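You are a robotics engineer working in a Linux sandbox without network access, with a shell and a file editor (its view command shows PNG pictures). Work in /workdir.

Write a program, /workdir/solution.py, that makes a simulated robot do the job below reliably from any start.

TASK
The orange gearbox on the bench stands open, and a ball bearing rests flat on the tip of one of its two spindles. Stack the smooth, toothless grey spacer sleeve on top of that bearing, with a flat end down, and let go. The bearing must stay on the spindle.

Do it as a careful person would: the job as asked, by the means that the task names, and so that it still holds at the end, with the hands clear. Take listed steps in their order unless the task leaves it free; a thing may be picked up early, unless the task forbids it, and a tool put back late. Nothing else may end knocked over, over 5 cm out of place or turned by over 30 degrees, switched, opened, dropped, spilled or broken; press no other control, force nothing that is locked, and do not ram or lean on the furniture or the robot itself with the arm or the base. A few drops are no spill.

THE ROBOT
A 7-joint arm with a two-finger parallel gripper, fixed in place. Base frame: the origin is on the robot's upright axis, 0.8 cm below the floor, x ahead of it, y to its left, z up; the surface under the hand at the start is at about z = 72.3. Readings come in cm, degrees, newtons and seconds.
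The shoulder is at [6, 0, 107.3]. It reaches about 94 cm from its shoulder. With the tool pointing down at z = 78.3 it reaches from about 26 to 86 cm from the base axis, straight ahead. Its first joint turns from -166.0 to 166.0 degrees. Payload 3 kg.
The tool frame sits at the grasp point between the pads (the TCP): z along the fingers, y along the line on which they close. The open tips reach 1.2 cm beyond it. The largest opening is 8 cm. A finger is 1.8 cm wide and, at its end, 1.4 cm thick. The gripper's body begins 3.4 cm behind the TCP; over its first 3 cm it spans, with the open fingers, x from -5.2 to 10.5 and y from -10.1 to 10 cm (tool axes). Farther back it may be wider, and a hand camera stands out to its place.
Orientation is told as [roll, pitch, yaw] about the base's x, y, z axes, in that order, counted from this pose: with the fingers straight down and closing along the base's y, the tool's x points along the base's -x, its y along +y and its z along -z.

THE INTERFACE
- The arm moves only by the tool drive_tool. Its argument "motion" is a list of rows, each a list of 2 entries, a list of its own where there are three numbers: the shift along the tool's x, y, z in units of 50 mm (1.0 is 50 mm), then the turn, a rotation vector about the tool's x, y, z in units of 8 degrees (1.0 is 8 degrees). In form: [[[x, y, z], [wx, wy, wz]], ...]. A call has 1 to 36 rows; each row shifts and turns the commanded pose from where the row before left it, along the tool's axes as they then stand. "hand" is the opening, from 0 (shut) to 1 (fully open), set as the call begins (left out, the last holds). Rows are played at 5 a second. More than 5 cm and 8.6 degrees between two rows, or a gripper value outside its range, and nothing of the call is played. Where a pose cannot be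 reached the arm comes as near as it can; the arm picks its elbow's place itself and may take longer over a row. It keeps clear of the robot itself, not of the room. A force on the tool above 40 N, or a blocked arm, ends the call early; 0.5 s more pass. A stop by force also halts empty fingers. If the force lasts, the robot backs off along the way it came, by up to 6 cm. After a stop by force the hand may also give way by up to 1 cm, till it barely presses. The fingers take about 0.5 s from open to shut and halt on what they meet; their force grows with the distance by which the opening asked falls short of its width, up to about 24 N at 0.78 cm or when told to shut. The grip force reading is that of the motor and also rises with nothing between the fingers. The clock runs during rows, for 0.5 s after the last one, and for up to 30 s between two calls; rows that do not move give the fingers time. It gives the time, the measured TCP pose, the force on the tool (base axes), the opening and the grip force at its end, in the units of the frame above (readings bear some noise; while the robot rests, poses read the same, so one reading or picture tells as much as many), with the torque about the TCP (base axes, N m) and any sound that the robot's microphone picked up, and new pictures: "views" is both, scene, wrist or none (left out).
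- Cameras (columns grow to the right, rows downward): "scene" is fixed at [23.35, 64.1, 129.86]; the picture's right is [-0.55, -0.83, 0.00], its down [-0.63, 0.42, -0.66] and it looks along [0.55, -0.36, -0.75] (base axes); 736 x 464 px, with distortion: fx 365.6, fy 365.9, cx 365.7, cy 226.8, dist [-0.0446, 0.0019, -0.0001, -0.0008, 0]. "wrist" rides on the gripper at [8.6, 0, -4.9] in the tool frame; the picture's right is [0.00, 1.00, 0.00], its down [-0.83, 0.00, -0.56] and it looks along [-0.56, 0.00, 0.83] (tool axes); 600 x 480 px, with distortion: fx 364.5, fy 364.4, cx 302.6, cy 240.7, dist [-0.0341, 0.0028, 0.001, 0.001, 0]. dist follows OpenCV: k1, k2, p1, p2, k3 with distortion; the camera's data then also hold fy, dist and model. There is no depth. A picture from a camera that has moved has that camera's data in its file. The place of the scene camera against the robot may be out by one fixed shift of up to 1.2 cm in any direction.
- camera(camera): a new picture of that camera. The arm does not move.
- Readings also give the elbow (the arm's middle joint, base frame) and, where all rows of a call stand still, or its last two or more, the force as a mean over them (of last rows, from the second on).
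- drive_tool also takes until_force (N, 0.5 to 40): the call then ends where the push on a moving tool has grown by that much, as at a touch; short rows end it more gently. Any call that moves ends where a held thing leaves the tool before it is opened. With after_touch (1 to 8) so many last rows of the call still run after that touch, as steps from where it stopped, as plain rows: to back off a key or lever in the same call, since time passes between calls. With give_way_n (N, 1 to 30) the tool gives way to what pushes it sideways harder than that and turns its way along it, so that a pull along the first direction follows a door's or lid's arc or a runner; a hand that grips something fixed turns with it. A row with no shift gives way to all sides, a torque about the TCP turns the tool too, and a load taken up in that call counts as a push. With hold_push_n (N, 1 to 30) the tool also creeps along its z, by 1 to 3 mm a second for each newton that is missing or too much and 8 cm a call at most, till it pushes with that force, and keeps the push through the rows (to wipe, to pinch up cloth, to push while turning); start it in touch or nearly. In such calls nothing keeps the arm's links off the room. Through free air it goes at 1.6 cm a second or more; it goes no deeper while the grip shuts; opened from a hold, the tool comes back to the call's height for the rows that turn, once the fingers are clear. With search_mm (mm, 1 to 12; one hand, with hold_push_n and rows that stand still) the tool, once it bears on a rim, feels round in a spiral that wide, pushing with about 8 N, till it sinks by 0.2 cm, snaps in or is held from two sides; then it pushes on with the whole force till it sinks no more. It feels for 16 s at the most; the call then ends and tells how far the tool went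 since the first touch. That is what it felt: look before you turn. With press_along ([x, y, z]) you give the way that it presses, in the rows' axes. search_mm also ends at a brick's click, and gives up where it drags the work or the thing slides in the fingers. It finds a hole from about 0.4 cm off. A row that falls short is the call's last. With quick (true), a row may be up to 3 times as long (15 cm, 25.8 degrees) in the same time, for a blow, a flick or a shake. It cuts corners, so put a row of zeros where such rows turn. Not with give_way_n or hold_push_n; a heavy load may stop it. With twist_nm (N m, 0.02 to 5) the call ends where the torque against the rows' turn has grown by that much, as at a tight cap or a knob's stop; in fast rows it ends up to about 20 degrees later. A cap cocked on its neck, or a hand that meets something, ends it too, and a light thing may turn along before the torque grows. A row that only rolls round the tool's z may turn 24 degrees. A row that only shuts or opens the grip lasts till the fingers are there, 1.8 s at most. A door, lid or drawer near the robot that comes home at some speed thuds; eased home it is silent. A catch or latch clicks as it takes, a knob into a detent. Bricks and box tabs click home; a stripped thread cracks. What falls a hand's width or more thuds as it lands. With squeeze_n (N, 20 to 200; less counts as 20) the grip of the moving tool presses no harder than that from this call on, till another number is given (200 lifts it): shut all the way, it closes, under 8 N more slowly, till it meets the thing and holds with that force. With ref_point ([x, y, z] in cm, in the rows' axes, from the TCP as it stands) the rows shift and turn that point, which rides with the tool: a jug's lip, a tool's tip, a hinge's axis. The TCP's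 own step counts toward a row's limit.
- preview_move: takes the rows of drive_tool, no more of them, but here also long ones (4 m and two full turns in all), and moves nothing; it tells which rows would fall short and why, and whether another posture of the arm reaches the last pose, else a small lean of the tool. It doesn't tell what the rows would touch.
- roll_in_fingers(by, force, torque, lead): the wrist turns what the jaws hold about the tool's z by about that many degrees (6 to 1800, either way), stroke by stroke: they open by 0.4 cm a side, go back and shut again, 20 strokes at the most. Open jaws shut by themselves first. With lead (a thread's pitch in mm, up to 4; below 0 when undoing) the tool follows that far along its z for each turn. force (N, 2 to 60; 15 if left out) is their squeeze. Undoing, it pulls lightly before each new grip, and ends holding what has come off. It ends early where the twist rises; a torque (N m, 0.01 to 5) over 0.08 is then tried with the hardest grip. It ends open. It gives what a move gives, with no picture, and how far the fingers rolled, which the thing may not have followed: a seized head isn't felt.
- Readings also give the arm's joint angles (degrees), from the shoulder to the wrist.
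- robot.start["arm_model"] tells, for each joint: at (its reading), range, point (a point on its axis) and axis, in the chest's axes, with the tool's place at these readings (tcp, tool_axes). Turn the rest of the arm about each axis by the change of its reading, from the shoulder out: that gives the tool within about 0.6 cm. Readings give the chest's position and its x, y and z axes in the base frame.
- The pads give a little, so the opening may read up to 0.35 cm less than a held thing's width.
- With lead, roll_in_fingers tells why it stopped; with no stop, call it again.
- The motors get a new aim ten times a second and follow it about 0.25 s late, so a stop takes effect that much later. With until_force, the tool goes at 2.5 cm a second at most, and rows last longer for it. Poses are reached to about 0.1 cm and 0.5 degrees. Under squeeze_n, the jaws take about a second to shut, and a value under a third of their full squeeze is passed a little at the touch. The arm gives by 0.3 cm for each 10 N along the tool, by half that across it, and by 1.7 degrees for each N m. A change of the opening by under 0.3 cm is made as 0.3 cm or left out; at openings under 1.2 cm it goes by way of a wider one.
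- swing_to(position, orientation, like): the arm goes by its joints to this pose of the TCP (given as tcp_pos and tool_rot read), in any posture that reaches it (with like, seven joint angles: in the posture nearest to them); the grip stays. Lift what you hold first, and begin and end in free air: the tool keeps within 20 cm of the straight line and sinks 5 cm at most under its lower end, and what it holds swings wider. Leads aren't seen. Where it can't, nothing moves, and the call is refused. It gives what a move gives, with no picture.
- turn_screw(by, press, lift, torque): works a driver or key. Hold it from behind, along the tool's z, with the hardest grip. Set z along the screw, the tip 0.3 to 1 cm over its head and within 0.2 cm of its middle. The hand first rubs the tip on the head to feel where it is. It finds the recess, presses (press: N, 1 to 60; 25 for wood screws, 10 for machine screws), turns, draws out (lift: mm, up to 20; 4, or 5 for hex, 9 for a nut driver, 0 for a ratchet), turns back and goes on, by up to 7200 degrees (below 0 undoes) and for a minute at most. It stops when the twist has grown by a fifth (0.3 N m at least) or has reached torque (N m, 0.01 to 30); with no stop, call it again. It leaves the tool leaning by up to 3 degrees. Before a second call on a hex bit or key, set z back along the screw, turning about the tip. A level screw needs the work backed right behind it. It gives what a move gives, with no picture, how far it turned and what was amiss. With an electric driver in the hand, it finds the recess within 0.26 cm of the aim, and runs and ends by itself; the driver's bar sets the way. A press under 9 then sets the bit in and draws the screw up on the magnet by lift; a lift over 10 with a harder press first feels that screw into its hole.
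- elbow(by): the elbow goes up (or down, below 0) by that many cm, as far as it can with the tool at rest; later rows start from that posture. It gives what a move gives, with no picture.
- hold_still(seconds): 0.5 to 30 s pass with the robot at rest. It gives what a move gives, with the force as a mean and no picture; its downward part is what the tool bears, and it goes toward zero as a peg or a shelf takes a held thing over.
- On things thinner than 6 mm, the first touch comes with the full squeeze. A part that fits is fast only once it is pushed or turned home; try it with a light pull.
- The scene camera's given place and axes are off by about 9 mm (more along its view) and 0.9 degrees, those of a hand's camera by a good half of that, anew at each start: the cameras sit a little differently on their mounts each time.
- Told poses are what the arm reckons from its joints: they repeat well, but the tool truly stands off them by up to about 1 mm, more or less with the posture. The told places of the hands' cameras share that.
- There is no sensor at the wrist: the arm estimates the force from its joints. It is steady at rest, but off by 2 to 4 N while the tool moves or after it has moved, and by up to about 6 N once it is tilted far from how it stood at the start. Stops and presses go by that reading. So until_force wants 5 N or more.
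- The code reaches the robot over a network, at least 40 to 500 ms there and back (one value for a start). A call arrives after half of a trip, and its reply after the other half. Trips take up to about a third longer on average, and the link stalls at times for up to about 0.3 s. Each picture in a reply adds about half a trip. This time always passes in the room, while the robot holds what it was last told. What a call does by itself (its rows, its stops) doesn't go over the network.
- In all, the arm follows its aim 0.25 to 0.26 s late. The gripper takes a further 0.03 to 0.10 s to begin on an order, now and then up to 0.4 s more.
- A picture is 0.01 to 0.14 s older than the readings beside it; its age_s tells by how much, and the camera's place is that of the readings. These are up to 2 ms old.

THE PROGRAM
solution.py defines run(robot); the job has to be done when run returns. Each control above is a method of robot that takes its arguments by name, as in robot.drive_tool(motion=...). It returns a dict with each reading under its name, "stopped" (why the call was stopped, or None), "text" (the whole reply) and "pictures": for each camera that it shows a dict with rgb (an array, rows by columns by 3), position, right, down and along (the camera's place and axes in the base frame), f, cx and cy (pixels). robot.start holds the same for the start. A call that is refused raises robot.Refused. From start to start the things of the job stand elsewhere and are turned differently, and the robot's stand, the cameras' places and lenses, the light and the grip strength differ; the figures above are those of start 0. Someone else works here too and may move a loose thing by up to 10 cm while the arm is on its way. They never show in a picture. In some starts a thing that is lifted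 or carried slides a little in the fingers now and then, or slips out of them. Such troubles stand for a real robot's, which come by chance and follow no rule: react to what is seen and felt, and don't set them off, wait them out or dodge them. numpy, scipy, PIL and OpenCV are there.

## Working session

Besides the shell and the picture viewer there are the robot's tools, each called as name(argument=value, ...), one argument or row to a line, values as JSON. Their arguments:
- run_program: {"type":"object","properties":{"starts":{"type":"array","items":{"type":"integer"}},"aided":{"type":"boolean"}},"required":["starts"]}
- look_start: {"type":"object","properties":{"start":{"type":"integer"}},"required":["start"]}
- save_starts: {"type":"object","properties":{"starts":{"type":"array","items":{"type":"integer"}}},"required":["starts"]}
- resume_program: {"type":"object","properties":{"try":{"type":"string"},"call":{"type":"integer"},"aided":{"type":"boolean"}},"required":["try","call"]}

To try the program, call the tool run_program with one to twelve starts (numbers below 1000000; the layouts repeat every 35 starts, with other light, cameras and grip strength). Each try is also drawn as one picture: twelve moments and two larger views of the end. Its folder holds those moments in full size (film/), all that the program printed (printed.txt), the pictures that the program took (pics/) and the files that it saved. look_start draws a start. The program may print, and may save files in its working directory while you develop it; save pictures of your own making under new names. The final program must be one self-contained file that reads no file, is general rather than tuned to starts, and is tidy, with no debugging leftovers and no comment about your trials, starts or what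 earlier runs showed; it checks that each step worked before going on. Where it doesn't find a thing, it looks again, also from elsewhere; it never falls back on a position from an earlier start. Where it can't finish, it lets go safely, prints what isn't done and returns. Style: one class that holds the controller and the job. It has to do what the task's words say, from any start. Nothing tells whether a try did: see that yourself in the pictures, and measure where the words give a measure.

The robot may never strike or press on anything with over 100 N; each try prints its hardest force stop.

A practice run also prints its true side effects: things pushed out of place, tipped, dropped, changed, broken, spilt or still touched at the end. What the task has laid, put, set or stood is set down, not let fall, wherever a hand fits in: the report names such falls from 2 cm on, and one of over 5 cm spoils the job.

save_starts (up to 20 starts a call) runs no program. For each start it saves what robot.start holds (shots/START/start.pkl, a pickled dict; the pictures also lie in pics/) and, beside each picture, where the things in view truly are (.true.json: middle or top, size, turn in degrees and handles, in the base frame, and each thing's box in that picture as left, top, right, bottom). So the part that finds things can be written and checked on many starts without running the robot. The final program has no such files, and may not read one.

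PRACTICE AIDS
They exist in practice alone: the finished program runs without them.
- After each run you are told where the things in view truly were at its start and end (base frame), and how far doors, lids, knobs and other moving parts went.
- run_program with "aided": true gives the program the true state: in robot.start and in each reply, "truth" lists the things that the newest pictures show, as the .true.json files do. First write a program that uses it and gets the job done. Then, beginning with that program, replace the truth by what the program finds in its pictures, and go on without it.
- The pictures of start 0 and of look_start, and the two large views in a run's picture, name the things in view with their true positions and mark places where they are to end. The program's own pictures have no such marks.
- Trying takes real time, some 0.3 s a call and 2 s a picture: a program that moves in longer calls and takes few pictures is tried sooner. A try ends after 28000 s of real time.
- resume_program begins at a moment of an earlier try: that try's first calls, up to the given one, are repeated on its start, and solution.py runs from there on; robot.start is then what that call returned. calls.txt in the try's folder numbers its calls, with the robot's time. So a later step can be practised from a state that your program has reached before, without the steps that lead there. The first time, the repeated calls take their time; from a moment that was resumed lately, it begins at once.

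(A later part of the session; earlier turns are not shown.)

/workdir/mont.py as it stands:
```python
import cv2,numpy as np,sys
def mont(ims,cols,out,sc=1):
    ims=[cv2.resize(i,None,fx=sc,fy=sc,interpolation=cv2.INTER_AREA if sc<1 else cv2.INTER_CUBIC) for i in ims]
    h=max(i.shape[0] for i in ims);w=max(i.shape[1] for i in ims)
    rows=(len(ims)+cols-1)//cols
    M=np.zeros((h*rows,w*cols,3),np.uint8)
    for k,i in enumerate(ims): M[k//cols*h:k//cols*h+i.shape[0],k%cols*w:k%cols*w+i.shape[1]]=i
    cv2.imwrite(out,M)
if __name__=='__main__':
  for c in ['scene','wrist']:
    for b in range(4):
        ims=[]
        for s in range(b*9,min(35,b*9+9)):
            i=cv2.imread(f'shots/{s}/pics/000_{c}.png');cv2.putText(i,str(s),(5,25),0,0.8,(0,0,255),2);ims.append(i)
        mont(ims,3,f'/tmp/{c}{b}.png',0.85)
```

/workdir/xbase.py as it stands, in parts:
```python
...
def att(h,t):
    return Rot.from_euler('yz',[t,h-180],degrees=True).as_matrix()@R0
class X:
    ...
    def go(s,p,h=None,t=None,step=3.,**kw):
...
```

View /workdir/runs/005_start35/film.png

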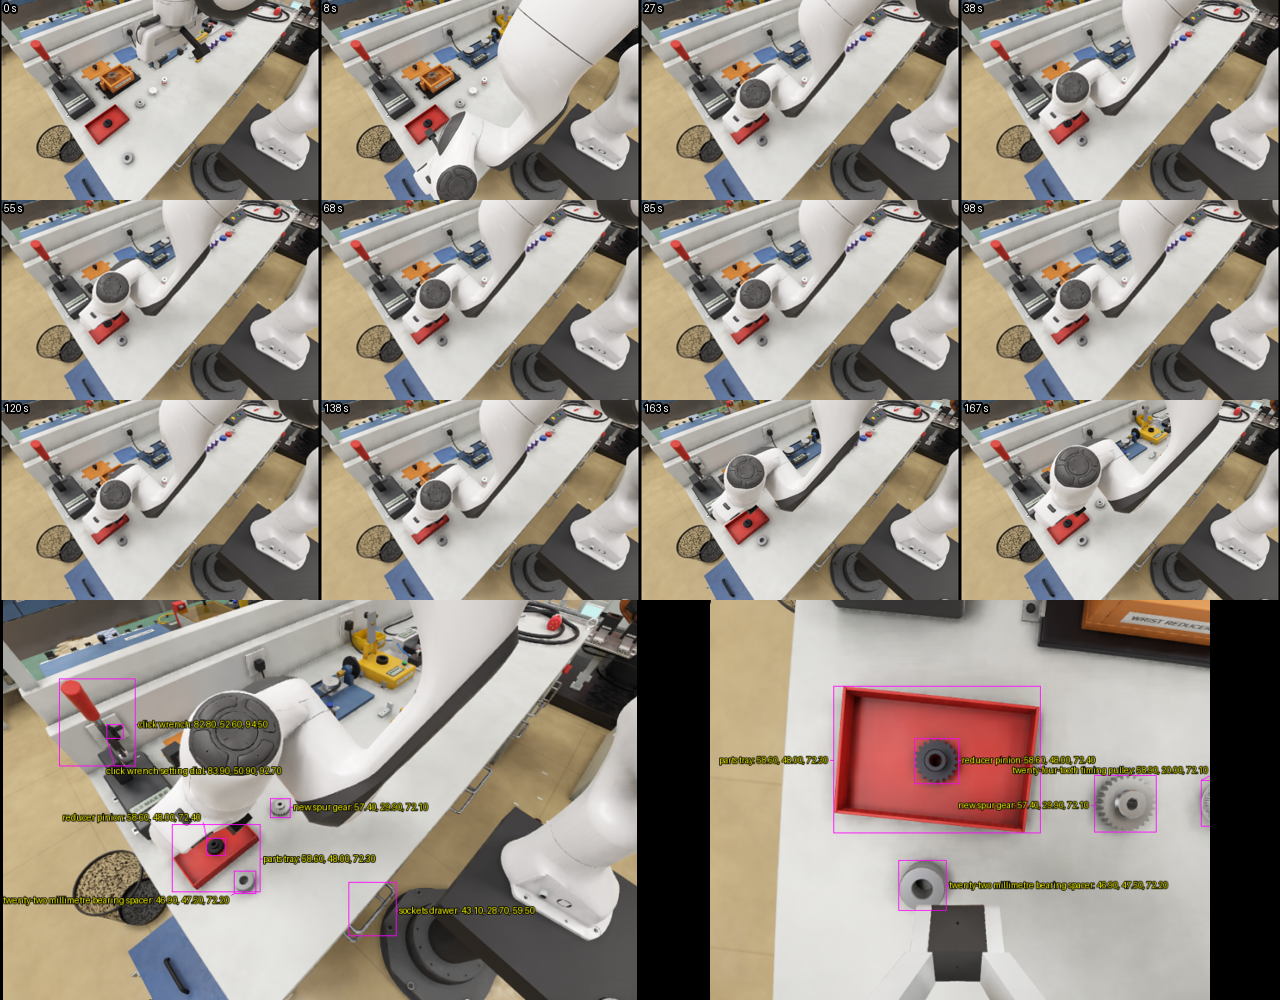

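```bash
cd /workdir; python3 - <<'E'
s=open('xbase.py').read()
s+='''
def run(robot):
    x=X(robot); x.h=383.874; x.t=30; x.R=att(x.h,x.t); x.p=np.array([78.3,32,84.7])
    tr=lambda L:{t['name']:t for t in L['truth']}
    B=np.array([78.3,32,79.1]); Z=np.array([0,0,1.])
    G=B+Z*(0.7+1.9)
    for off in [.15,.25,.35,.45,.6,.8,1.0,1.3]:
        P=G+np.array([-off,0,0])
        x.go(P+Z*2,step=1)
        x.go(P+Z*0.4,step=1)
        x.go(P-Z*0.2,step=.05)
        x.go(x.p,hand=0.7,rest=20,views='both')
        T=tr(x.last); print('##',off,[(t['centre'],t['tilt']) for n,t in T.items() if 'bearing' in n])
        if 'ball bearing' in T and (T['ball bearing']['tilt']>3 or T['ball bearing']['centre'][2]<B[2]-.3): break
        x.go(P)
        x.go(x.p,hand=0,rest=6)
        x.go(P+Z*2,step=1)
    x.go(G+Z*6,step=1,views='both')
'''
open('solution.py','w').write(s)
E
sed -n 12,16p runs/003_start0/calls.txt
```

```text
12 30.5 s drive_tool
13 34.3 s drive_tool
14 36.6 s drive_tool
15 38.7 s drive_tool
16 40.0 s drive_tool
```

resume_program(
  try="003_start0",
  call=14,
  aided=true,
)

```text
start 0: the program ran to its end; ended at 102 s after 26 calls; force stops 0; side effects: bearing tipped; spacer tipped; bearing was pushed out of place; picture: runs/006_start0/film.png
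truly, at the start (base frame, cm): twenty-two millimetre bearing spacer middle [39.5, 49.9, 73.4], turned -179.0 degrees; ball bearing middle [78.3, 32.0, 79.1], turned -177.0 degrees; reducer pinion middle [58.5, 48.0, 73.6], turned -177.0 degrees; parts tray middle [58.5, 48.0, 73.5], turned -87.0 degrees; new spur gear middle [57.4, 29.9, 73.3], turned -177.0 degrees; twenty-four-tooth timing pulley middle [58.9, 20.0, 73.3], turned -177.0 degrees
truly, at the end (base frame, cm): twenty-two millimetre bearing spacer middle [74.6, 33.9, 78.3], turned -86.0 degrees; ball bearing middle [77.0, 33.3, 78.5], turned -98.0 degrees; click wrench setting dial middle [83.9, 50.9, 93.9], turned to 0.0 degrees (shut 0.0, open 120.0); click wrench middle [82.8, 52.7, 95.7], turned to -0.0 degrees (shut 0.0, open 32.0); reducer cover middle [97.2, 34.7, 74.0], turned -87.0 degrees; new spur gear middle [57.4, 29.9, 73.3], turned -177.0 degrees; twenty-four-tooth timing pulley middle [58.9, 20.0, 73.3], turned -177.0 degrees; reducer pinion middle [58.5, 48.0, 73.6], turned -177.0 degrees; parts tray middle [58.5, 48.0, 73.5], turned -87.0 degrees; thumb screw middle [98.5, 50.4, 73.5], turned 179.0 degrees; shaft coupling middle [59.3, 11.0, 74.3], turned -177.0 degrees; wiping cloth middle [97.5, 11.4, 72.4], its own corners [[90.8, 19.5, 72.4], [89.4, 5.5, 72.3], [103.7, 3.3, 72.4], [105.3, 17.9, 72.6]], 100% lying open; thumb screw middle [98.7, 58.0, 73.5], turned -174.0 degrees; belt pluck button middle [78.7, -8.2, 74.5], slid to -0.0 (shut 0.0, open 0.4); sockets drawer middle [43.1, 28.7, 60.7], slid to 0.0 (shut 0.0, open 33.6)
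truly, parts that move: click wrench setting dial turns from 0 (shut) to 120 (open) degrees: 0 at the start, 0 to 0 on the way, 0 at the end; click wrench turns from 0 (shut) to 32 (open) degrees: -0 at the start, -0 to -0 on the way, -0 at the end; belt pluck button slides from 0 (shut) to 4 (open) mm: -0 at the start, -0 to -0 on the way, -0 at the end; sockets drawer slides from 0 (shut) to 336 (open) mm: 0 at the start, 0 to 0 on the way, 0 at the end; fingers drawer slides from 0 (shut) to 336 (open) mm: 0 at the start, 0 to 0 on the way, 0 at the end
53.1, -3.0, 87.4, 9.7, 9.6, -187.1] None
70.6 cmd [78.05 32.   83.7 ] 383.874 30 err [0.1  0.   0.12] [0.24 0.1  0.08] F [0.7, 1.3, -3.5] [0.02, 0.08, 0.05] gap 4.16 23.8 [27.1, 50.6, -3.1, 88.6, 9.1, 10.9, -186.6] None
71.8 cmd [77.95 32.   83.7 ] 383.874 30 err [ 0.09 -0.03  0.16] [0.24 0.1  0.08] F [0.6, 1.3, -3.2] [-0.04, 0.12, 0.02] gap 4.16 23.6 [27.2, 50.3, -3.1, 89.0, 9.1, 10.7, -186.5] None
73.2 cmd [77.95 32.   82.1 ] 383.874 30 err [0.07 0.01 0.08] [0.24 0.1  0.08] F [0.9, 0.1, -2.9] [0.04, 0.28, 0.06] gap 4.16 23.9 [26.8, 52.4, -2.7, 88.1, 8.7, 9.6, -186.3] None
76.8 cmd [77.95 32.   81.5 ] 383.874 30 err [0.11 0.02 0.3 ] [ 0.32 -0.08  0.08] F [0.6, 0.7, 2.4] [-0.08, 0.08, 0.08] gap 4.16 24.1 [26.7, 53.0, -2.5, 87.7, 8.6, 9.2, -186.3] None
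82.3 cmd [77.95 32.   81.5 ] 383.874 30 err [0.1  0.01 0.3 ] [0.28 0.01 0.08] F [0.1, 0.9, 0.4] [-0.16, 0.2, 0.01] gap 5.54 0.0 [26.7, 52.9, -2.5, 87.7, 8.5, 9.4, -186.3] None
## 0.35 [([78.1, 32.1, 80.9], 0), ([78.3, 32.0, 79.1], 0)]
83.6 cmd [77.95 32.   81.7 ] 383.874 30 err [0.1  0.01 0.1 ] [0.28 0.01 0.08] F [0.1, 0.8, 0.4] [-0.15, 0.21, 0.01] gap 5.54 0.0 [26.7, 52.9, -2.5, 87.7, 8.5, 9.4, -186.3] None
85.8 cmd [77.95 32.   81.7 ] 383.874 30 err [ 0.1  -0.01  0.16] [0.28 0.01 0.08] F [0.4, 0.4, -0.7] [-0.05, 0.14, 0.09] gap 4.16 24.2 [26.7, 52.8, -2.5, 87.8, 8.5, 9.4, -186.2] None
87.2 cmd [77.95 32.   83.7 ] 383.874 30 err [ 0.12 -0.03  0.17] [0.24 0.1  0.08] F [1.8, 0.7, -2.3] [-0.02, 0.2, 0.12] gap 4.16 24.1 [26.7, 50.4, -2.7, 89.0, 7.9, 10.8, -185.7] None
88.4 cmd [77.85 32.   83.7 ] 383.874 30 err [ 0.09 -0.02  0.14] [0.24 0.1  0.08] F [1.2, 0.7, -1.9] [-0.06, 0.16, 0.08] gap 4.16 24.0 [26.7, 50.2, -2.6, 89.3, 7.8, 10.6, -185.7] None
89.8 cmd [77.85 32.   82.1 ] 383.874 30 err [0.12 0.   0.15] [0.24 0.1  0.08] F [0.8, -1.2, -1.8] [0.0, 0.21, 0.19] gap 4.16 24.3 [26.4, 52.2, -2.3, 88.3, 7.5, 9.5, -185.5] None
93.4 cmd [77.85 32.   81.5 ] 383.874 30 err [ 0.19 -0.01  0.37] [ 0.24 -0.11  0.13] F [1.2, 0.8, 1.4] [-0.11, 0.01, 0.05] gap 4.16 24.2 [26.4, 52.8, -2.2, 88.0, 7.3, 9.2, -185.4] None
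98.8 cmd [77.85 32.   81.5 ] 383.874 30 err [0.16 0.   0.37] [0.24 0.11 0.18] F [1.5, 0.8, -1.5] [0.05, 0.17, 0.1] gap 5.54 0.0 [26.3, 52.7, -2.1, 88.0, 7.3, 9.3, -185.4] None
## 0.45 [([74.6, 33.9, 78.3], 90), ([77.0, 33.1, 78.5], 90)]
101.3 cmd [78.3 32.  87.7] 383.874 30 err [ 0.11 -0.06  0.15] [0.28 0.01 0.18] F [0.7, -1.3, -0.5] [0.17, 0.08, 0.25] gap 5.54 0.1 [26.0, 46.2, -2.2, 89.7, 5.6, 14.1, -184.2] None
```

```bash
cd /workdir; cat > solution.py <<'E'
import numpy as np, pickle
from scipy.spatial.transform import Rotation as Rot
R0=np.diag([-1.,1,-1]); Z=np.array([0,0,1.]); CAM=np.array([8.6,0,-4.9])
def att(h,t): return Rot.from_euler('yz',[t,h-180],degrees=True).as_matrix()@R0
def unit(a): return np.array([np.cos(np.radians(a)),np.sin(np.radians(a)),0])
def polar(p): return np.array([np.hypot(p[0]-6,p[1]),np.degrees(np.arctan2(p[1],p[0]-6)),p[2]])
def cart(r,a,z): return np.array([6,0,z])+r*unit(a)
class X:
    def __init__(s,robot):
        s.r=robot; s.last=robot.start; s.log=[dict(robot.start,tag='start')]; s.T={}; s.note()
    def note(s):
        for t in s.last['truth']: s.T[t['name']]=t
    @property
    def S(s): return np.array(s.T['twenty-two millimetre bearing spacer']['centre'])+1.1*Z
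    @property
    def B(s): return np.array(s.T['ball bearing']['centre'])+.7*Z
    @property
    def p(s): return np.array(s.last['tcp_pos'])
    def rot(s): return Rot.from_euler('xyz',s.last['tool_rot'],degrees=True).as_matrix()@R0
    def drive(s,rows,tag=None,**kw):
        rows=rows+[[[0,0,0],[0,0,0]]]*kw.pop('rest',2)
        while rows:
            k=dict(kw)
            if len(rows)<=36 and tag: k['views']='wrist'
            s.last=s.r.drive_tool(motion=rows[:36],**k); rows=rows[36:]
            if s.last['stopped']: break
        L=s.last; s.log.append(dict(L,tag=tag)); s.note()
        print(L['clock'],tag,L['tcp_pos'],L['tool_rot'],'F',L.get('mean force',L['force']),'gap',L['finger_gap'],L['joint angles'],L['stopped'] or '')
    def go(s,p,h,t=30,tag=None,step=3.,**kw):
        p0,R=s.p,s.rot(); a,b=polar(p0),polar(p)
        h0=np.degrees(np.arctan2(R[1,0],R[0,0])); t0=np.degrees(np.arcsin(R[2,0]))
        a=np.r_[a,(h0-a[1]-45)%360+45+a[1],t0]; b=np.r_[b,(h-b[1]-45)%360+45+b[1],t]
        n=int(max(1,np.ceil(np.linalg.norm([b[0]-a[0],np.radians(b[1]-a[1])*max(a[0],b[0]),b[2]-a[2]])/step),np.ceil(np.linalg.norm((b-a)[3:])/7)))
        rows=[]
        for i in range(1,n+1):
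            c=a+(b-a)*i/n; q=cart(*c[:3]); Q=att(*c[3:])
            rows.append([(R.T@(q-p0)/5).tolist(),(Rot.from_matrix(R.T@Q).as_rotvec(degrees=True)/8).tolist()]); p0,R=q,Q
        s.drive(rows,tag,**kw)
        e=np.linalg.norm(s.p-p)
        if e>.3 and not s.last['stopped']: print('!! SHORT',e,s.last['text'])
def run(robot):
    x=X(robot)
    try: job(x)
    finally: pickle.dump(x.log,open('log.pkl','wb'))
    print(' '*3000)
def job(x):
    tz=x.S[2]-2.2
    az=polar(x.p)[1]
    if 'ball bearing' not in x.T: x.go(cart(45,az+20,tz+42),az+200,15,'seek')
    r,az,_=polar(x.B); u=unit(az); B=x.B
    for d in (-25,25): x.go(cart(48,az+d,tz+40),az+d+180,22,'survey')
    h=az+180; R=att(h,-5); x.go(B-R@(CAM+27*np.array([-.56,0,.83])),h,-5,'b1')
    x.go(cart(r-18,az,B[2]+16),az,15)
    R=att(az,30)
    x.go(B+24*Z-R@CAM,az,30,'b2')
    x.go(B+12*Z-R@CAM-3*u,az,30,'b3')
    x.go(B+3.5*Z,az,30,'b4',step=1.5)
    for k in range(4):
        x.go(x.p*[1,1,0]+Z*(B[2]+8),np.degrees(np.arctan2(x.rot()[1,0],x.rot()[0,0])),hand=1)
        S=x.S; rs,azs,_=polar(S); h=azs+np.interp(rs,[35,55,68],[190,260,350])
        x.go(S+22*Z-att(h,30)@CAM,h,30,'s1')
        if x.T['twenty-two millimetre bearing spacer']['tilt'] not in (0,180): print('!! tipped',x.T['twenty-two millimetre bearing spacer']); return
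        for j in range(3):
            S=x.S; x.go(S+4*Z,h,30,'s2',hand=.72)
            if np.linalg.norm(S-x.S)<.3: break
            print('!! moved')
        x.go(S+.5*Z,h,step=1); x.go(S-1.5*Z,h,step=.2,until_force=7); print('touch',x.p[2]-(S[2]-2.2))
        x.go(S*[1,1,0]+Z*(x.p[2]+.45),h,30,'s3')
        x.drive([],'grip',hand=0,rest=5)
        if x.last['finger_gap']<3: print('!! missed'); x.last=x.r.camera(camera='scene'); x.note(); x.drive([]); continue
        x.go(x.p*[1,1,0]+Z*(B[2]+3.7),h,30,'lift',step=1.5)
        if x.last['finger_gap']>3: x.go(B+3.7*Z-9*u,az,30,'c1',step=2)
        if x.last['finger_gap']>3: x.go(B+3.7*Z,az,30,'c2',step=1.5)
        if x.last['finger_gap']>3: break
        print('!! dropped'); x.go(cart(48,polar(x.p)[1],tz+40),polar(x.p)[1]+180,22,'survey',hand=1)
    else: return
    G=x.p+(B+2.2*Z-x.S)
    x.go(G+.35*Z,az,30,step=.5)
    F=[]
    for i in range(14):
        d=(G-x.p)*[.5,.5,0]-.06*Z
        x.drive([[(x.rot().T@d/5).tolist(),[0,0,0]]],rest=3)
        F.append(x.last['mean force'][2])
        if len(F)>2 and F[-1]-np.median(F[:3])>2.5: break
    x.drive([],'down')
    x.drive([],'open',hand=.7,rest=5)
    x.go(x.p+4*Z,az,30,'up',step=.7)
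    x.go(B+17*Z-R@CAM,az,30,'end')
E
cp solution.py collect.py
```

```text
(no output)
```

run_program(
  starts=[23,28,15,8],
  aided=true,
)

```text
start 23: the program ran to its end; ended at 73 s after 32 calls; force stops 0; side effects: none; picture: runs/007_start23/film.png
truly, at the start (base frame, cm): twenty-two millimetre bearing spacer middle [34.4, 30.4, 71.7], turned -161.0 degrees; ball bearing middle [83.4, 38.7, 77.4], turned 179.0 degrees; reducer pinion middle [45.7, 37.2, 71.9], turned 179.0 degrees; parts tray middle [45.7, 37.2, 71.8], turned -91.0 degrees; new spur gear middle [43.4, 19.3, 71.6], turned 179.0 degrees
truly, at the end (base frame, cm): twenty-two millimetre bearing spacer middle [83.4, 38.6, 79.2], turned -34.0 degrees; ball bearing middle [83.4, 38.7, 77.4], turned 179.0 degrees; click wrench setting dial middle [90.3, 57.2, 92.2], turned to 0.0 degrees (shut 0.0, open 120.0); click wrench middle [89.3, 59.0, 93.9], turned to -0.0 degrees (shut 0.0, open 32.0); reducer cover middle [102.5, 40.2, 72.3], turned -91.0 degrees; wiping cloth middle [101.2, 16.8, 70.6], its own corners [[95.0, 25.4, 70.6], [92.7, 11.5, 70.6], [106.9, 8.4, 70.6], [109.4, 22.8, 70.8]], 100% lying open; thumb screw middle [104.8, 55.8, 71.8], turned 175.0 degrees; reducer pinion middle [45.7, 37.2, 71.9], turned 179.0 degrees; parts tray middle [45.7, 37.2, 71.8], turned -91.0 degrees; belt pluck button middle [81.2, -1.4, 72.8], slid to -0.0 (shut 0.0, open 0.4); sockets drawer middle [48.1, 37.8, 59.0], slid to 0.0 (shut 0.0, open 33.6); new spur gear middle [43.4, 19.3, 71.6], turned 179.0 degrees
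truly, parts that move: click wrench setting dial turns from 0 (shut) to 120 (open) degrees: 0 at the start, 0 to 0 on the way, 0 at the end; click wrench turns from 0 (shut) to 32 (open) degrees: -0 at the start, -0 to -0 on the way, -0 at the end; belt pluck button slides from 0 (shut) to 4 (open) mm: -0 at the start, -0 to -0 on the way, -0 at the end; sockets drawer slides from 0 (shut) to 336 (open) mm: 0 at the start, 0 to 0 on the way, 0 at the end; fingers drawer slides from 0 (shut) to 336 (open) mm: 0 at the start, 0 to 0 on the way, 0 at the end

start 28: the program ran to its end; ended at 80 s after 34 calls; force stops 0; side effects: none; picture: runs/007_start28/film.png
truly, at the start (base frame, cm): twenty-two millimetre bearing spacer middle [13.2, -26.8, 72.9], turned 131.0 degrees; ball bearing middle [44.1, -70.5, 78.6], turned 93.0 degrees; reducer pinion middle [40.4, -35.6, 73.1], turned 93.0 degrees; parts tray middle [40.4, -35.6, 73.0], turned -177.0 degrees; new spur gear middle [22.3, -34.4, 72.8], turned 93.0 degrees
truly, at the end (base frame, cm): twenty-two millimetre bearing spacer middle [44.1, -70.4, 80.4], turned -48.0 degrees; ball bearing middle [44.1, -70.5, 78.6], turned 93.0 degrees; click wrench setting dial middle [63.0, -76.2, 93.4], turned to 0.0 degrees (shut 0.0, open 120.0); click wrench middle [64.8, -75.1, 95.2], turned to -0.0 degrees (shut 0.0, open 32.0); reducer cover middle [46.8, -89.4, 73.5], turned -177.0 degrees; wiping cloth middle [23.4, -89.5, 71.9], its own corners [[31.6, -82.9, 71.9], [17.6, -81.5, 71.8], [15.3, -95.8, 71.9], [29.9, -97.4, 72.1]], 100% lying open; reducer pinion middle [40.4, -35.6, 73.1], turned 93.0 degrees; parts tray middle [40.4, -35.6, 73.0], turned -177.0 degrees; thumb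 screw middle [62.5, -90.7, 73.0], turned 89.0 degrees; new spur gear middle [22.3, -34.4, 72.8], turned 93.0 degrees; thumb screw middle [70.0, -90.9, 73.0], turned 96.0 degrees; twenty-four-tooth timing pulley middle [12.4, -35.9, 72.8], turned 93.0 degrees
truly, parts that move: belt pluck button slides from 0 (shut) to 4 (open) mm: -0 at the start, -0 to -0 on the way, -0 at the end; click wrench setting dial turns from 0 (shut) to 120 (open) degrees: 0 at the start, 0 to 0 on the way, 0 at the end; click wrench turns from 0 (shut) to 32 (open) degrees: -0 at the start, -0 to -0 on the way, -0 at the end; sockets drawer slides from 0 (shut) to 336 (open) mm: 0 at the start, 0 to 0 on the way, 0 at the end; screws drawer slides from 0 (shut) to 336 (open) mm: 0 at the start, 0 to 0 on the way, 0 at the end; fingers drawer slides from 0 (shut) to 336 (open) mm: 0 at the start, 0 to 0 on the way, 0 at the end; flanges drawer slides from 0 (shut) to 336 (open) mm: 0 at the start, 0 to 0 on the way, 0 at the end

start 15: the program ran to its end; ended at 66 s after 31 calls; force stops 0; side effects: none; picture: runs/007_start15/film.png
truly, at the start (base frame, cm): twenty-two millimetre bearing spacer middle [68.7, 14.0, 71.8], turned -48.0 degrees; ball bearing middle [82.2, 25.3, 77.5], turned 176.0 degrees; reducer pinion middle [64.0, 37.3, 72.0], turned 176.0 degrees; parts tray middle [64.0, 37.3, 72.0], turned -94.0 degrees
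truly, at the end (base frame, cm): twenty-two millimetre bearing spacer middle [82.1, 25.3, 79.3], turned -6.0 degrees; ball bearing middle [82.2, 25.3, 77.5], turned 176.0 degrees; new spur gear middle [60.8, 19.5, 71.7], turned 176.0 degrees; reducer pinion middle [64.0, 37.3, 72.0], turned 176.0 degrees; parts tray middle [64.0, 37.3, 72.0], turned -94.0 degrees; twenty-four-tooth timing pulley middle [61.1, 9.4, 71.7], turned 176.0 degrees; reducer cover middle [101.3, 25.8, 72.5], turned -94.0 degrees; shaft coupling middle [60.5, 0.4, 72.7], turned 176.0 degrees; wiping cloth middle [98.8, 2.6, 70.8], its own corners [[93.2, 11.5, 70.8], [90.2, -2.3, 70.7], [104.2, -6.1, 70.8], [107.4, 8.2, 71.0]], 100% lying open; belt pluck button middle [78.0, -14.7, 72.9], slid to -0.0 (shut 0.0, open 0.4); sockets drawer middle [46.9, 26.1, 59.1], slid to 0.0 (shut 0.0, open 33.6)
truly, parts that move: click wrench setting dial turns from 0 (shut) to 120 (open) degrees: 0 at the start, 0 to 0 on the way, 0 at the end; click wrench turns from 0 (shut) to 32 (open) degrees: -0 at the start, -0 to -0 on the way, -0 at the end; belt pluck button slides from 0 (shut) to 4 (open) mm: -0 at the start, -0 to -0 on the way, -0 at the end; sockets drawer slides from 0 (shut) to 336 (open) mm: 0 at the start, 0 to 0 on the way, 0 at the end; fingers drawer slides from 0 (shut) to 336 (open) mm: 0 at the start, 0 to 0 on the way, 0 at the end; tension carriage slides from -4 (shut) to 4 (open) mm: 0 at the start, 0 to 0 on the way, 0 at the end

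start 8: the program ran to its end; ended at 59 s after 19 calls; force stops 0; side effects: spacer tipped; picture: runs/007_start8/film.png
truly, at the start (base frame, cm): twenty-two millimetre bearing spacer middle [49.9, 32.8, 73.1], turned 34.0 degrees; ball bearing middle [23.6, 75.9, 78.8], turned -90.0 degrees; new spur gear middle [43.8, 49.6, 73.0], turned -90.0 degrees; twenty-four-tooth timing pulley middle [53.8, 50.6, 73.0], turned -90.0 degrees; shaft coupling middle [62.8, 50.6, 74.0], turned -90.0 degrees
truly, at the end (base frame, cm): twenty-two millimetre bearing spacer middle [15.3, 54.7, 74.0], turned 81.0 degrees; ball bearing middle [23.6, 75.9, 78.8], turned -90.0 degrees; reducer pinion middle [25.8, 51.6, 73.3], turned -90.0 degrees; parts tray middle [25.8, 51.6, 73.2], turned 0.0 degrees; sockets drawer middle [25.2, 40.6, 60.4], slid to 0.0 (shut 0.0, open 33.6); new spur gear middle [43.8, 49.6, 73.0], turned -90.0 degrees; reducer cover middle [21.9, 94.9, 73.7], turned 0.0 degrees
truly, parts that move: click wrench turns from 0 (shut) to 32 (open) degrees: -0 at the start, -0 to -0 on the way, -0 at the end; sockets drawer slides from 0 (shut) to 336 (open) mm: 0 at the start, 0 to 0 on the way, 0 at the end; belt pluck button slides from 0 (shut) to 4 (open) mm: -0 at the start, -0 to -0 on the way, -0 at the end; fingers drawer slides from 0 (shut) to 336 (open) mm: 0 at the start, 0 to 0 on the way, 0 at the end; screws drawer slides from 0 (shut) to 336 (open) mm: 0 at the start, 0 to 0 on the way, 0 at the end; flanges drawer slides from 0 (shut) to 336 (open) mm: 0 at the start, 0 to 0 on the way, 0 at the end
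```

```bash
cd /workdir; cut -c1-200 runs/007_start23/printed.txt; grep -h '!!\|touch' runs/007*/printed.txt; tail -9 runs/007_start8/printed.txt | cut -c1-250; grep ' s[123]' runs/007_start28/printed.txt; cat > show.py <<'E'
import pickle,glob,sys
from mont import *
def load(pat,tags):
    for f in sorted(glob.glob(f'runs/{pat}/log.pkl')):
        for k,L in enumerate(pickle.load(open(f,'rb'))):
            if L.get('tag') in tags and L.get('pictures'): yield f.split('/')[1],k,L
if __name__=='__main__':
    ims=[]
    crop=eval(sys.argv[5]) if len(sys.argv)>5 else (0,480,0,600)
    for n,k,L in load(sys.argv[1],sys.argv[2].split(',')):
        i=L['pictures']['wrist']['rgb'][crop[0]:crop[1],crop[2]:crop[3],::-1].copy(); cv2.putText(i,f"{n[9:]} {L['tag']}",(5,18),0,0.6,(0,0,255),2); ims.append(i)
    mont(ims,int(sys.argv[3]),'/tmp/a.png',float(sys.argv[4]))
E
python3 show.py '007*' s1,s2,grip,c1,c2,down 6 1 "(230,480,150,450)"
```

```text
4.8 survey [53.97, 1.22, 110.62] [-0.1, 22.1, 1.5] F [-0.79, -0.71, -0.17] gap 8.01 [35.4, 1.1, -34.1, 109.5, 0.4, 91.6, -0.4] 
8.6 survey [35.84, 37.66, 110.56] [-0.1, 21.9, 51.3] F [0.13, -0.92, -0.99] gap 8.01 [57.0, 1.0, -5.5, 109.5, 0.1, 91.4, 0.2] 
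13.0 b1 [76.24, 35.3, 94.92] [0.0, -4.9, 26.9] F [0.34, -0.86, -0.58] gap 8.01 [34.4, 50.2, -12.8, 62.4, 10.9, 63.5, -4.7] 
19.2 None [67.23, 30.67, 94.08] [-0.3, 15.1, -153.6] F [0.94, -0.27, -0.96] gap 8.01 [10.6, 26.7, 17.0, 107.7, -12.9, 32.1, -171.6] 
21.2 b2 [78.9, 36.53, 93.48] [0.4, 30.1, -153.4] F [1.92, -0.28, 0.36] gap 8.01 [15.9, 45.8, 13.0, 82.3, -19.4, 23.4, -168.1] 
23.2 b3 [76.27, 35.08, 81.57] [-0.2, 29.9, -153.3] F [-0.52, -0.56, 0.45] gap 8.01 [18.3, 53.3, 7.9, 87.8, -20.7, 10.0, -165.9] 
25.4 b4 [83.39, 38.7, 81.66] [-0.1, 30.0, -153.7] F [-0.52, -0.21, 0.5] gap 8.01 [19.5, 70.2, 11.7, 55.5, -18.7, 25.6, -170.9] 
26.8 None [83.4, 38.73, 86.08] [-0.1, 30.0, -153.7] F [-0.36, -1.96, 0.24] gap 8.01 [18.7, 64.7, 12.6, 59.1, -18.9, 27.6, -170.7] 
31.6 s1 [35.23, 35.27, 86.27] [-0.3, 30.2, 80.1] F [1.01, -0.42, -0.4] gap 8.01 [86.3, 22.0, -31.9, 125.2, -2.0, 63.1, -25.3] 
33.4 s2 [34.44, 30.42, 76.84] [0.3, 30.0, 80.4] F [0.32, -0.76, -0.78] gap 5.8 [81.5, 30.2, -27.9, 132.7, 1.1, 47.5, -27.7] 
35.2 None [34.4, 30.37, 73.26] [0.3, 30.1, 79.9] F [1.19, -0.8, -0.55] gap 5.8 [80.3, 36.0, -26.1, 130.9, 4.3, 44.1, -28.8] 
37.4 None [34.4, 30.44, 72.08] [-0.4, 29.8, 79.6] F [3.0, -0.1, 2.4] gap 5.8 [79.8, 37.7, -25.3, 130.5, 4.7, 42.3, -28.3] stopped in row 8: the force on the tool changed by as much as was asked; the c
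touch 1.480000000000004
38.6 s3 [34.46, 30.37, 72.57] [-0.2, 30.2, 80.2] F [1.74, -1.2, -0.41] gap 5.8 [80.0, 37.1, -25.6, 130.5, 4.0, 43.3, -28.5] 
40.4 grip [34.45, 30.36, 72.55] [-0.1, 30.2, 80.2] F [1.9, -1.28, -0.71] gap 4.08 [80.0, 37.1, -25.6, 130.5, 4.0, 43.2, -28.5] 
42.8 lift [34.45, 30.33, 81.71] [0.3, 30.0, 80.4] F [1.54, -1.53, -1.31] gap 4.08 [82.9, 22.3, -30.3, 134.2, -3.1, 53.2, -26.0] 
48.4 c1 [75.31, 34.57, 81.98] [0.0, 30.3, -153.8] F [-0.29, -2.01, -1.23] gap 4.08 [13.0, 52.1, 12.8, 89.9, -36.5, 10.3, -153.6] 
50.8 c2 [83.41, 38.7, 81.76] [0.1, 30.0, -153.3] F [1.98, -2.24, -1.51] gap 4.08 [14.8, 71.6, 20.0, 54.6, -31.1, 27.5, -166.0] 
52.5 None [83.42, 38.71, 80.55] [0.1, 30.0, -153.3] F [0.98, -1.29, -1.39] gap 4.08 [15.1, 73.4, 19.8, 53.1, -31.2, 27.1, -166.2] 
53.8 None [83.43, 38.71, 80.48] [0.1, 30.0, -153.3] F [0.95, -1.34, -1.76] gap 4.08 [15.2, 73.5, 19.8, 53.0, -31.2, 27.1, -166.2] 
55.2 None [83.39, 38.74, 80.39] [0.1, 30.0, -153.3] F [0.53, -1.73, -0.79] gap 4.08 [15.2, 73.5, 19.8, 53.0, -31.2, 27.0, -166.2] 
56.6 None [83.41, 38.73, 80.32] [0.1, 30.0, -153.3] F [0.49, -1.63, -0.78] gap 4.08 [15.2, 73.6, 19.8, 52.9, -31.2, 27.0, -166.2] 
57.9 None [83.34, 38.64, 80.28] [0.1, 30.0, -153.3] F [0.86, -0.94, -1.18] gap 4.08 [15.1, 73.5, 19.8, 53.3, -31.3, 26.8, -166.1] 
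59.3 None [83.4, 38.74, 80.22] [0.1, 30.0, -153.3] F [1.14, -0.9, -1.47] gap 4.08 [15.3, 73.9, 19.8, 52.7, -31.2, 27.0, -166.2] 
60.7 None [83.4, 38.75, 80.17] [0.1, 30.0, -153.3] F [0.97, -1.08, -1.81] gap 4.08 [15.3, 74.0, 19.8, 52.5, -31.2, 27.1, -166.3] 
62.0 None [83.4, 38.66, 80.1] [0.1, 30.0, -153.3] F [0.56, -0.53, -1.51] gap 4.08 [15.2, 73.8, 19.7, 52.9, -31.2, 26.8, -166.2] 
63.4 None [83.44, 38.76, 80.06] [0.1, 30.1, -153.3] F [0.85, -0.57, -0.84] gap 4.08 [15.3, 74.2, 19.8, 52.3, -31.2, 27.0, -166.3] 
64.8 None [83.38, 38.66, 80.09] [0.0, 30.1, -153.3] F [0.85, 0.36, 0.52] gap 4.08 [15.2, 73.9, 19.8, 52.8, -31.2, 26.8, -166.2] 
66.2 None [83.39, 38.65, 80.09] [0.0, 30.1, -153.3] F [0.99, -0.04, 2.83] gap 4.08 [15.2, 74.0, 19.7, 52.7, -31.2, 26.8, -166.2] 
67.1 down [83.39, 38.65, 80.09] [0.1, 30.1, -153.3] F [1.29, -0.05, 3.31] gap 4.08 [15.2, 74.0, 19.7, 52.7, -31.2, 26.8, -166.2] 
69.3 open [83.38, 38.65, 80.1] [0.1, 30.1, -153.3] F [0.89, -0.31, 0.59] gap 5.58 [15.2, 73.9, 19.8, 52.8, -31.2, 26.8, -166.2] 
71.6 up [83.43, 38.67, 83.91] [-0.4, 29.9, -153.5] F [0.39, -0.8, -0.11] gap 5.58 [13.9, 69.0, 21.0, 56.5, -30.9, 28.6, -166.2] 
73.0 end [78.91, 36.48, 86.56] [0.3, 29.9, -153.3] F [0.0, -1.72, -0.21] gap 5.58 [10.7, 54.3, 19.1, 79.6, -34.2, 20.5, -159.2] 
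                                                                                                                                                                                                        
touch 1.5000000000000142
touch 1.480000000000004
!! moved
touch 1.8100000000000023
touch 1.4800000000000182
!! dropped
!! tipped {'name': 'twenty-two millimetre bearing spacer', 'centre': [15.3, 54.7, 74.0], 'size': [4.2, 4.1, 2.2], 'yaw': 81.0, 'tilt': 92, 'foot_top_z': [71.3, 76.7]}
38.3 grip [49.9, 32.79, 73.9] [-0.3, 30.2, 116.2] F [-1.51, 1.23, 1.13] gap 4.14 [47.7, 39.7, -5.2, 115.1, -40.0, 42.1, -38.7] 
40.7 lift [49.93, 32.77, 83.24] [-0.2, 29.7, 115.8] F [-0.59, -0.38, -0.51] gap 4.14 [46.2, 27.2, -2.9, 119.1, -36.5, 49.6, -44.4] 
46.8 c1 [21.57, 67.25, 83.17] [-0.2, 29.8, -103.2] F [1.9, 0.84, -0.45] gap 0.0 [49.7, 42.9, 23.0, 106.7, -69.4, 9.0, -126.9] stopped in row 28: the held thing left the tool; the commanded pose is now the measured one
!! dropped
52.9 survey [16.83, 46.7, 112.05] [0.0, 21.7, 76.9] F [-0.94, 0.07, 2.88] gap 7.96 [59.2, 0.2, 17.8, 108.2, 0.0, 93.3, 0.1] 
55.7 None [16.79, 46.56, 87.45] [0.0, 30.3, 76.8] F [0.86, 0.0, 1.34] gap 7.96 [62.7, 22.5, 14.9, 117.6, -5.3, 71.0, 4.4] 
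59.3 s1 [10.5, 56.09, 88.54] [-0.1, 30.3, 163.9] F [0.52, 2.14, -0.08] gap 7.96 [70.7, 25.3, 23.7, 115.0, -44.6, 62.0, -41.7] 
!! tipped {'name': 'twenty-two millimetre bearing spacer', 'centre': [15.3, 54.7, 74.0], 'size': [4.2, 4.1, 2.2], 'yaw': 81.0, 'tilt': 92, 'foot_top_z': [71.3, 76.7]}
                                                                                                                                                                                                                                                          
33.2 s1 [15.5, -31.23, 87.51] [-0.2, 30.3, -65.2] F [1.25, -1.14, 0.12] gap 7.99 [19.0, 44.5, -86.3, 145.8, 38.6, 73.7, -39.2] 
35.1 s2 [13.2, -26.79, 78.0] [0.4, 29.8, -64.9] F [1.7, -1.19, -0.77] gap 5.81 [9.6, 45.7, -67.4, 152.6, 51.8, 59.5, -45.1] 
36.6 s2 [16.94, -30.94, 78.02] [-0.2, 29.9, -65.2] F [-1.27, 1.76, -0.4] gap 5.81 [6.0, 48.6, -65.4, 143.5, 50.0, 63.9, -40.9] 
41.6 s3 [16.92, -30.88, 74.08] [-0.1, 30.4, -65.2] F [0.55, 0.1, -1.28] gap 5.81 [0.8, 52.9, -58.1, 140.8, 54.8, 61.9, -42.7] 
```

View /tmp/a.png

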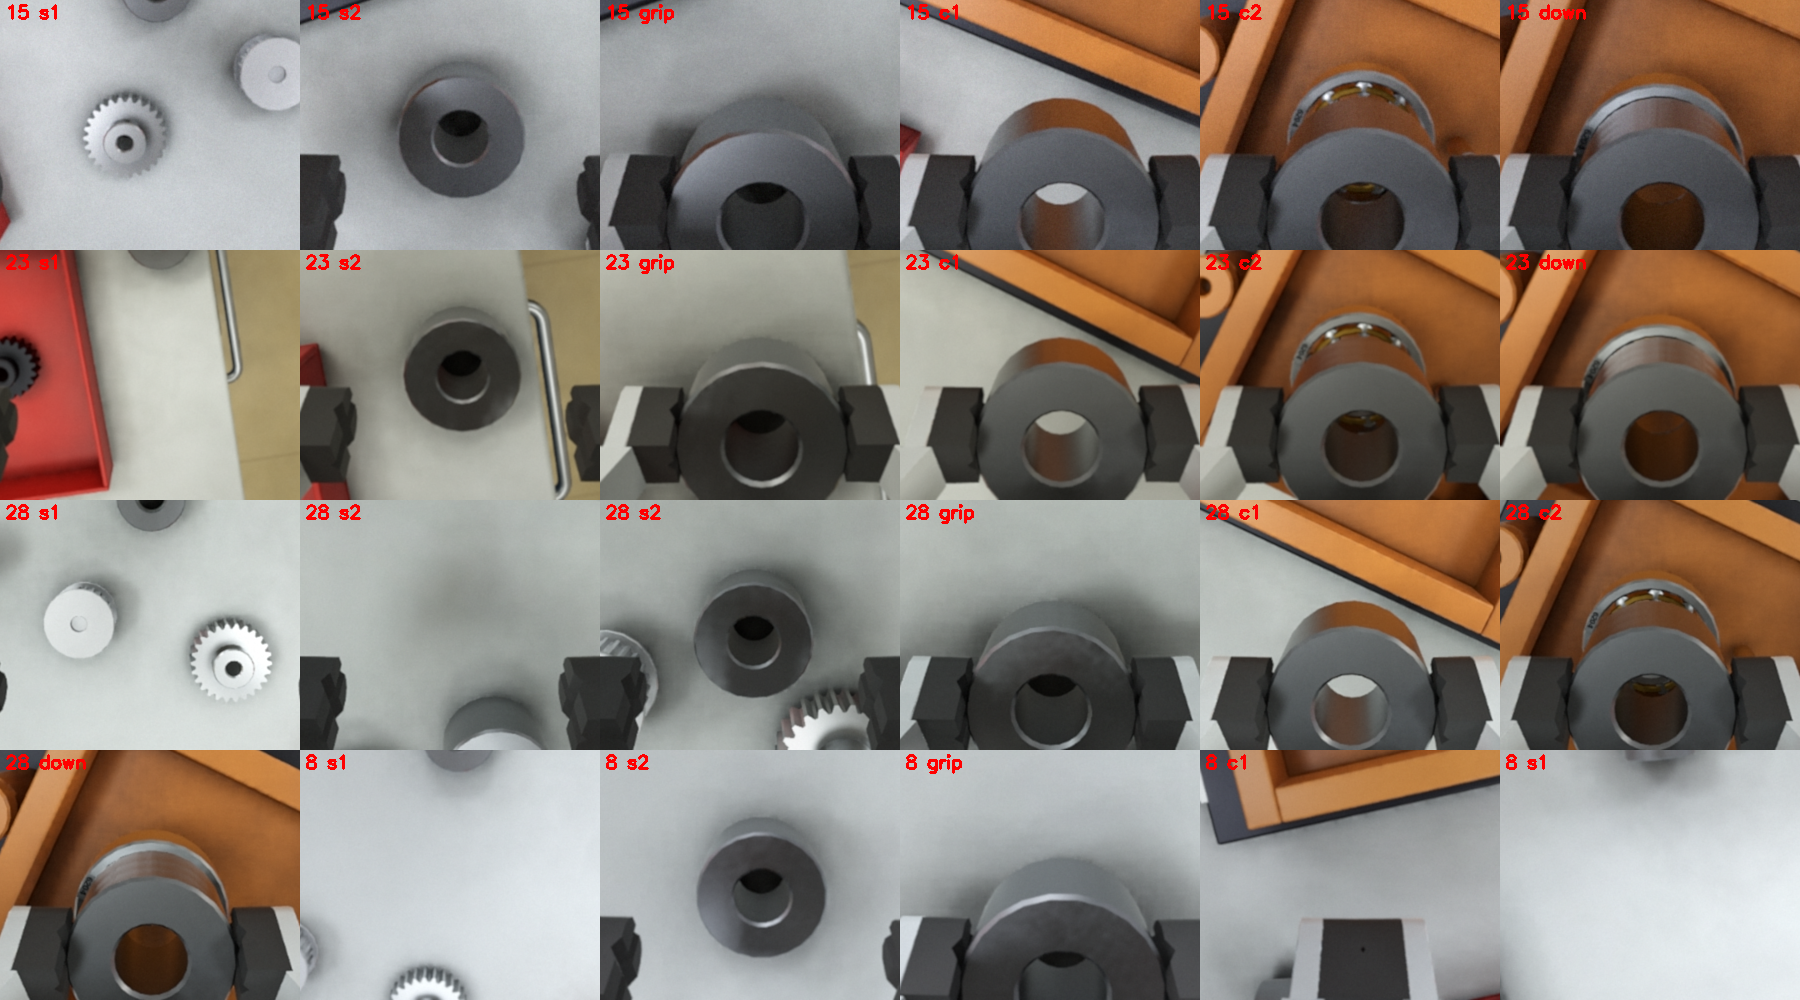

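View /workdir/runs/007_start8/film.png

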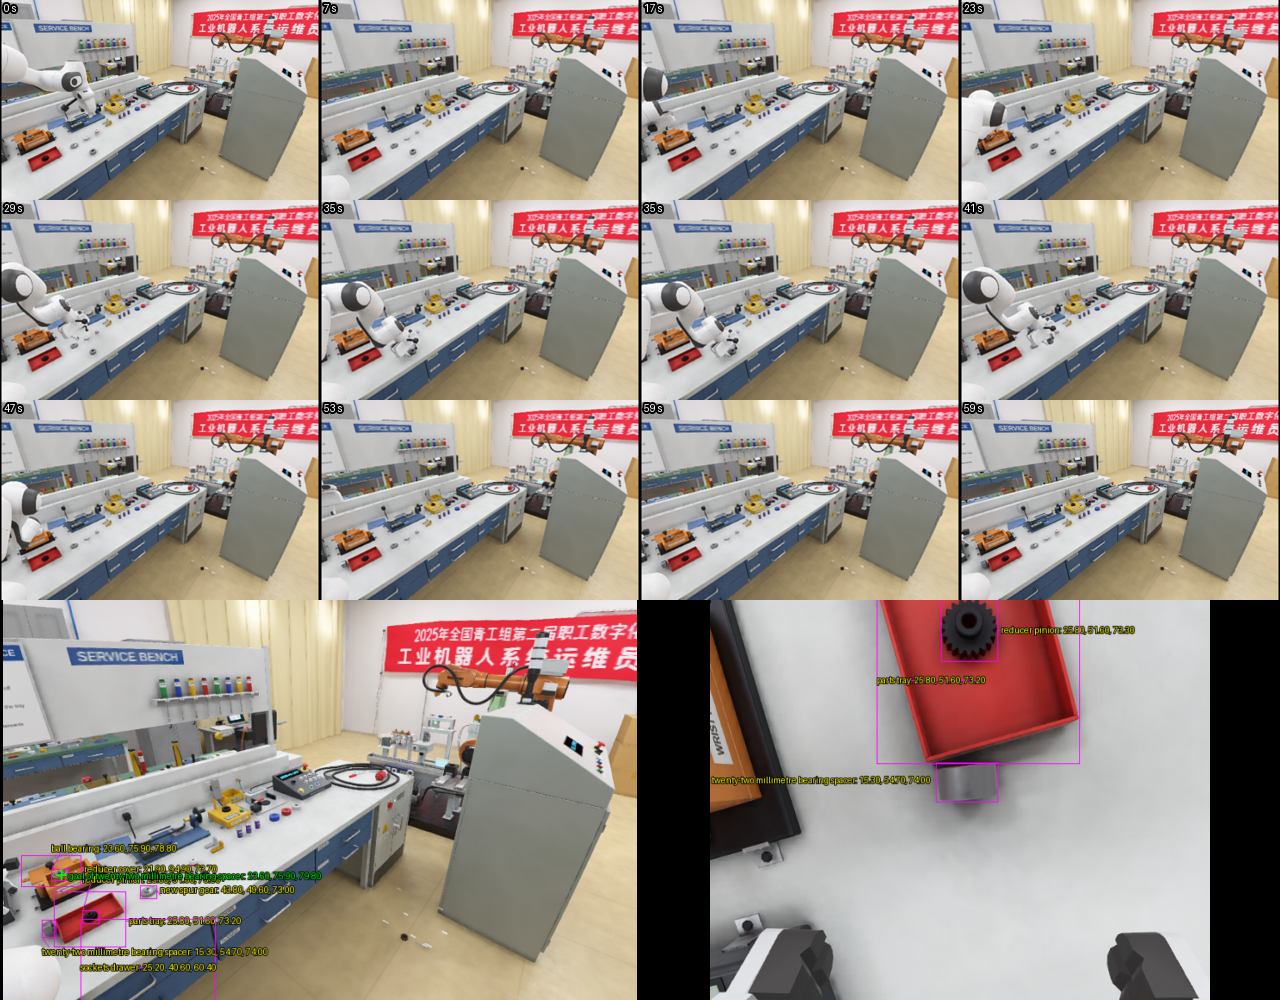

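```bash
cd /workdir; python3 - <<'E'
s=open('collect.py').read()
s=s.replace("        x.go(S+22*Z-att(h,30)@CAM,h,30,'s1')","        M=(S+B)/2; hm=polar(M)[1]+200; x.go(M*[1,1,0]+(tz+45)*Z-att(hm,30)@CAM,hm,30,'over')\n        x.go(S+22*Z-att(h,30)@CAM,h,30,'s1')")
s=s.replace("print('!! tipped',x.T['twenty-two millimetre bearing spacer']); return","\n            print('!! tipped',x.T['twenty-two millimetre bearing spacer'])\n            for a in (0,120,240): x.go(S+22*Z+9*unit(h+a)-att(h,30)@CAM,h,30,'tip')\n            return")
s=s.replace("x.go(cart(48,polar(x.p)[1],tz+40),polar(x.p)[1]+180,22,'survey',hand=1)","x.go(M*[1,1,0]+(tz+45)*Z-att(hm,30)@CAM,hm,30,'over2',hand=1)")
s=s.replace("d=(G-x.p)*[.5,.5,0]-.06*Z","d=-.07*Z")
open('collect.py','w').write(s);open('solution.py','w').write(s)
E
```

```text
(no output)
```

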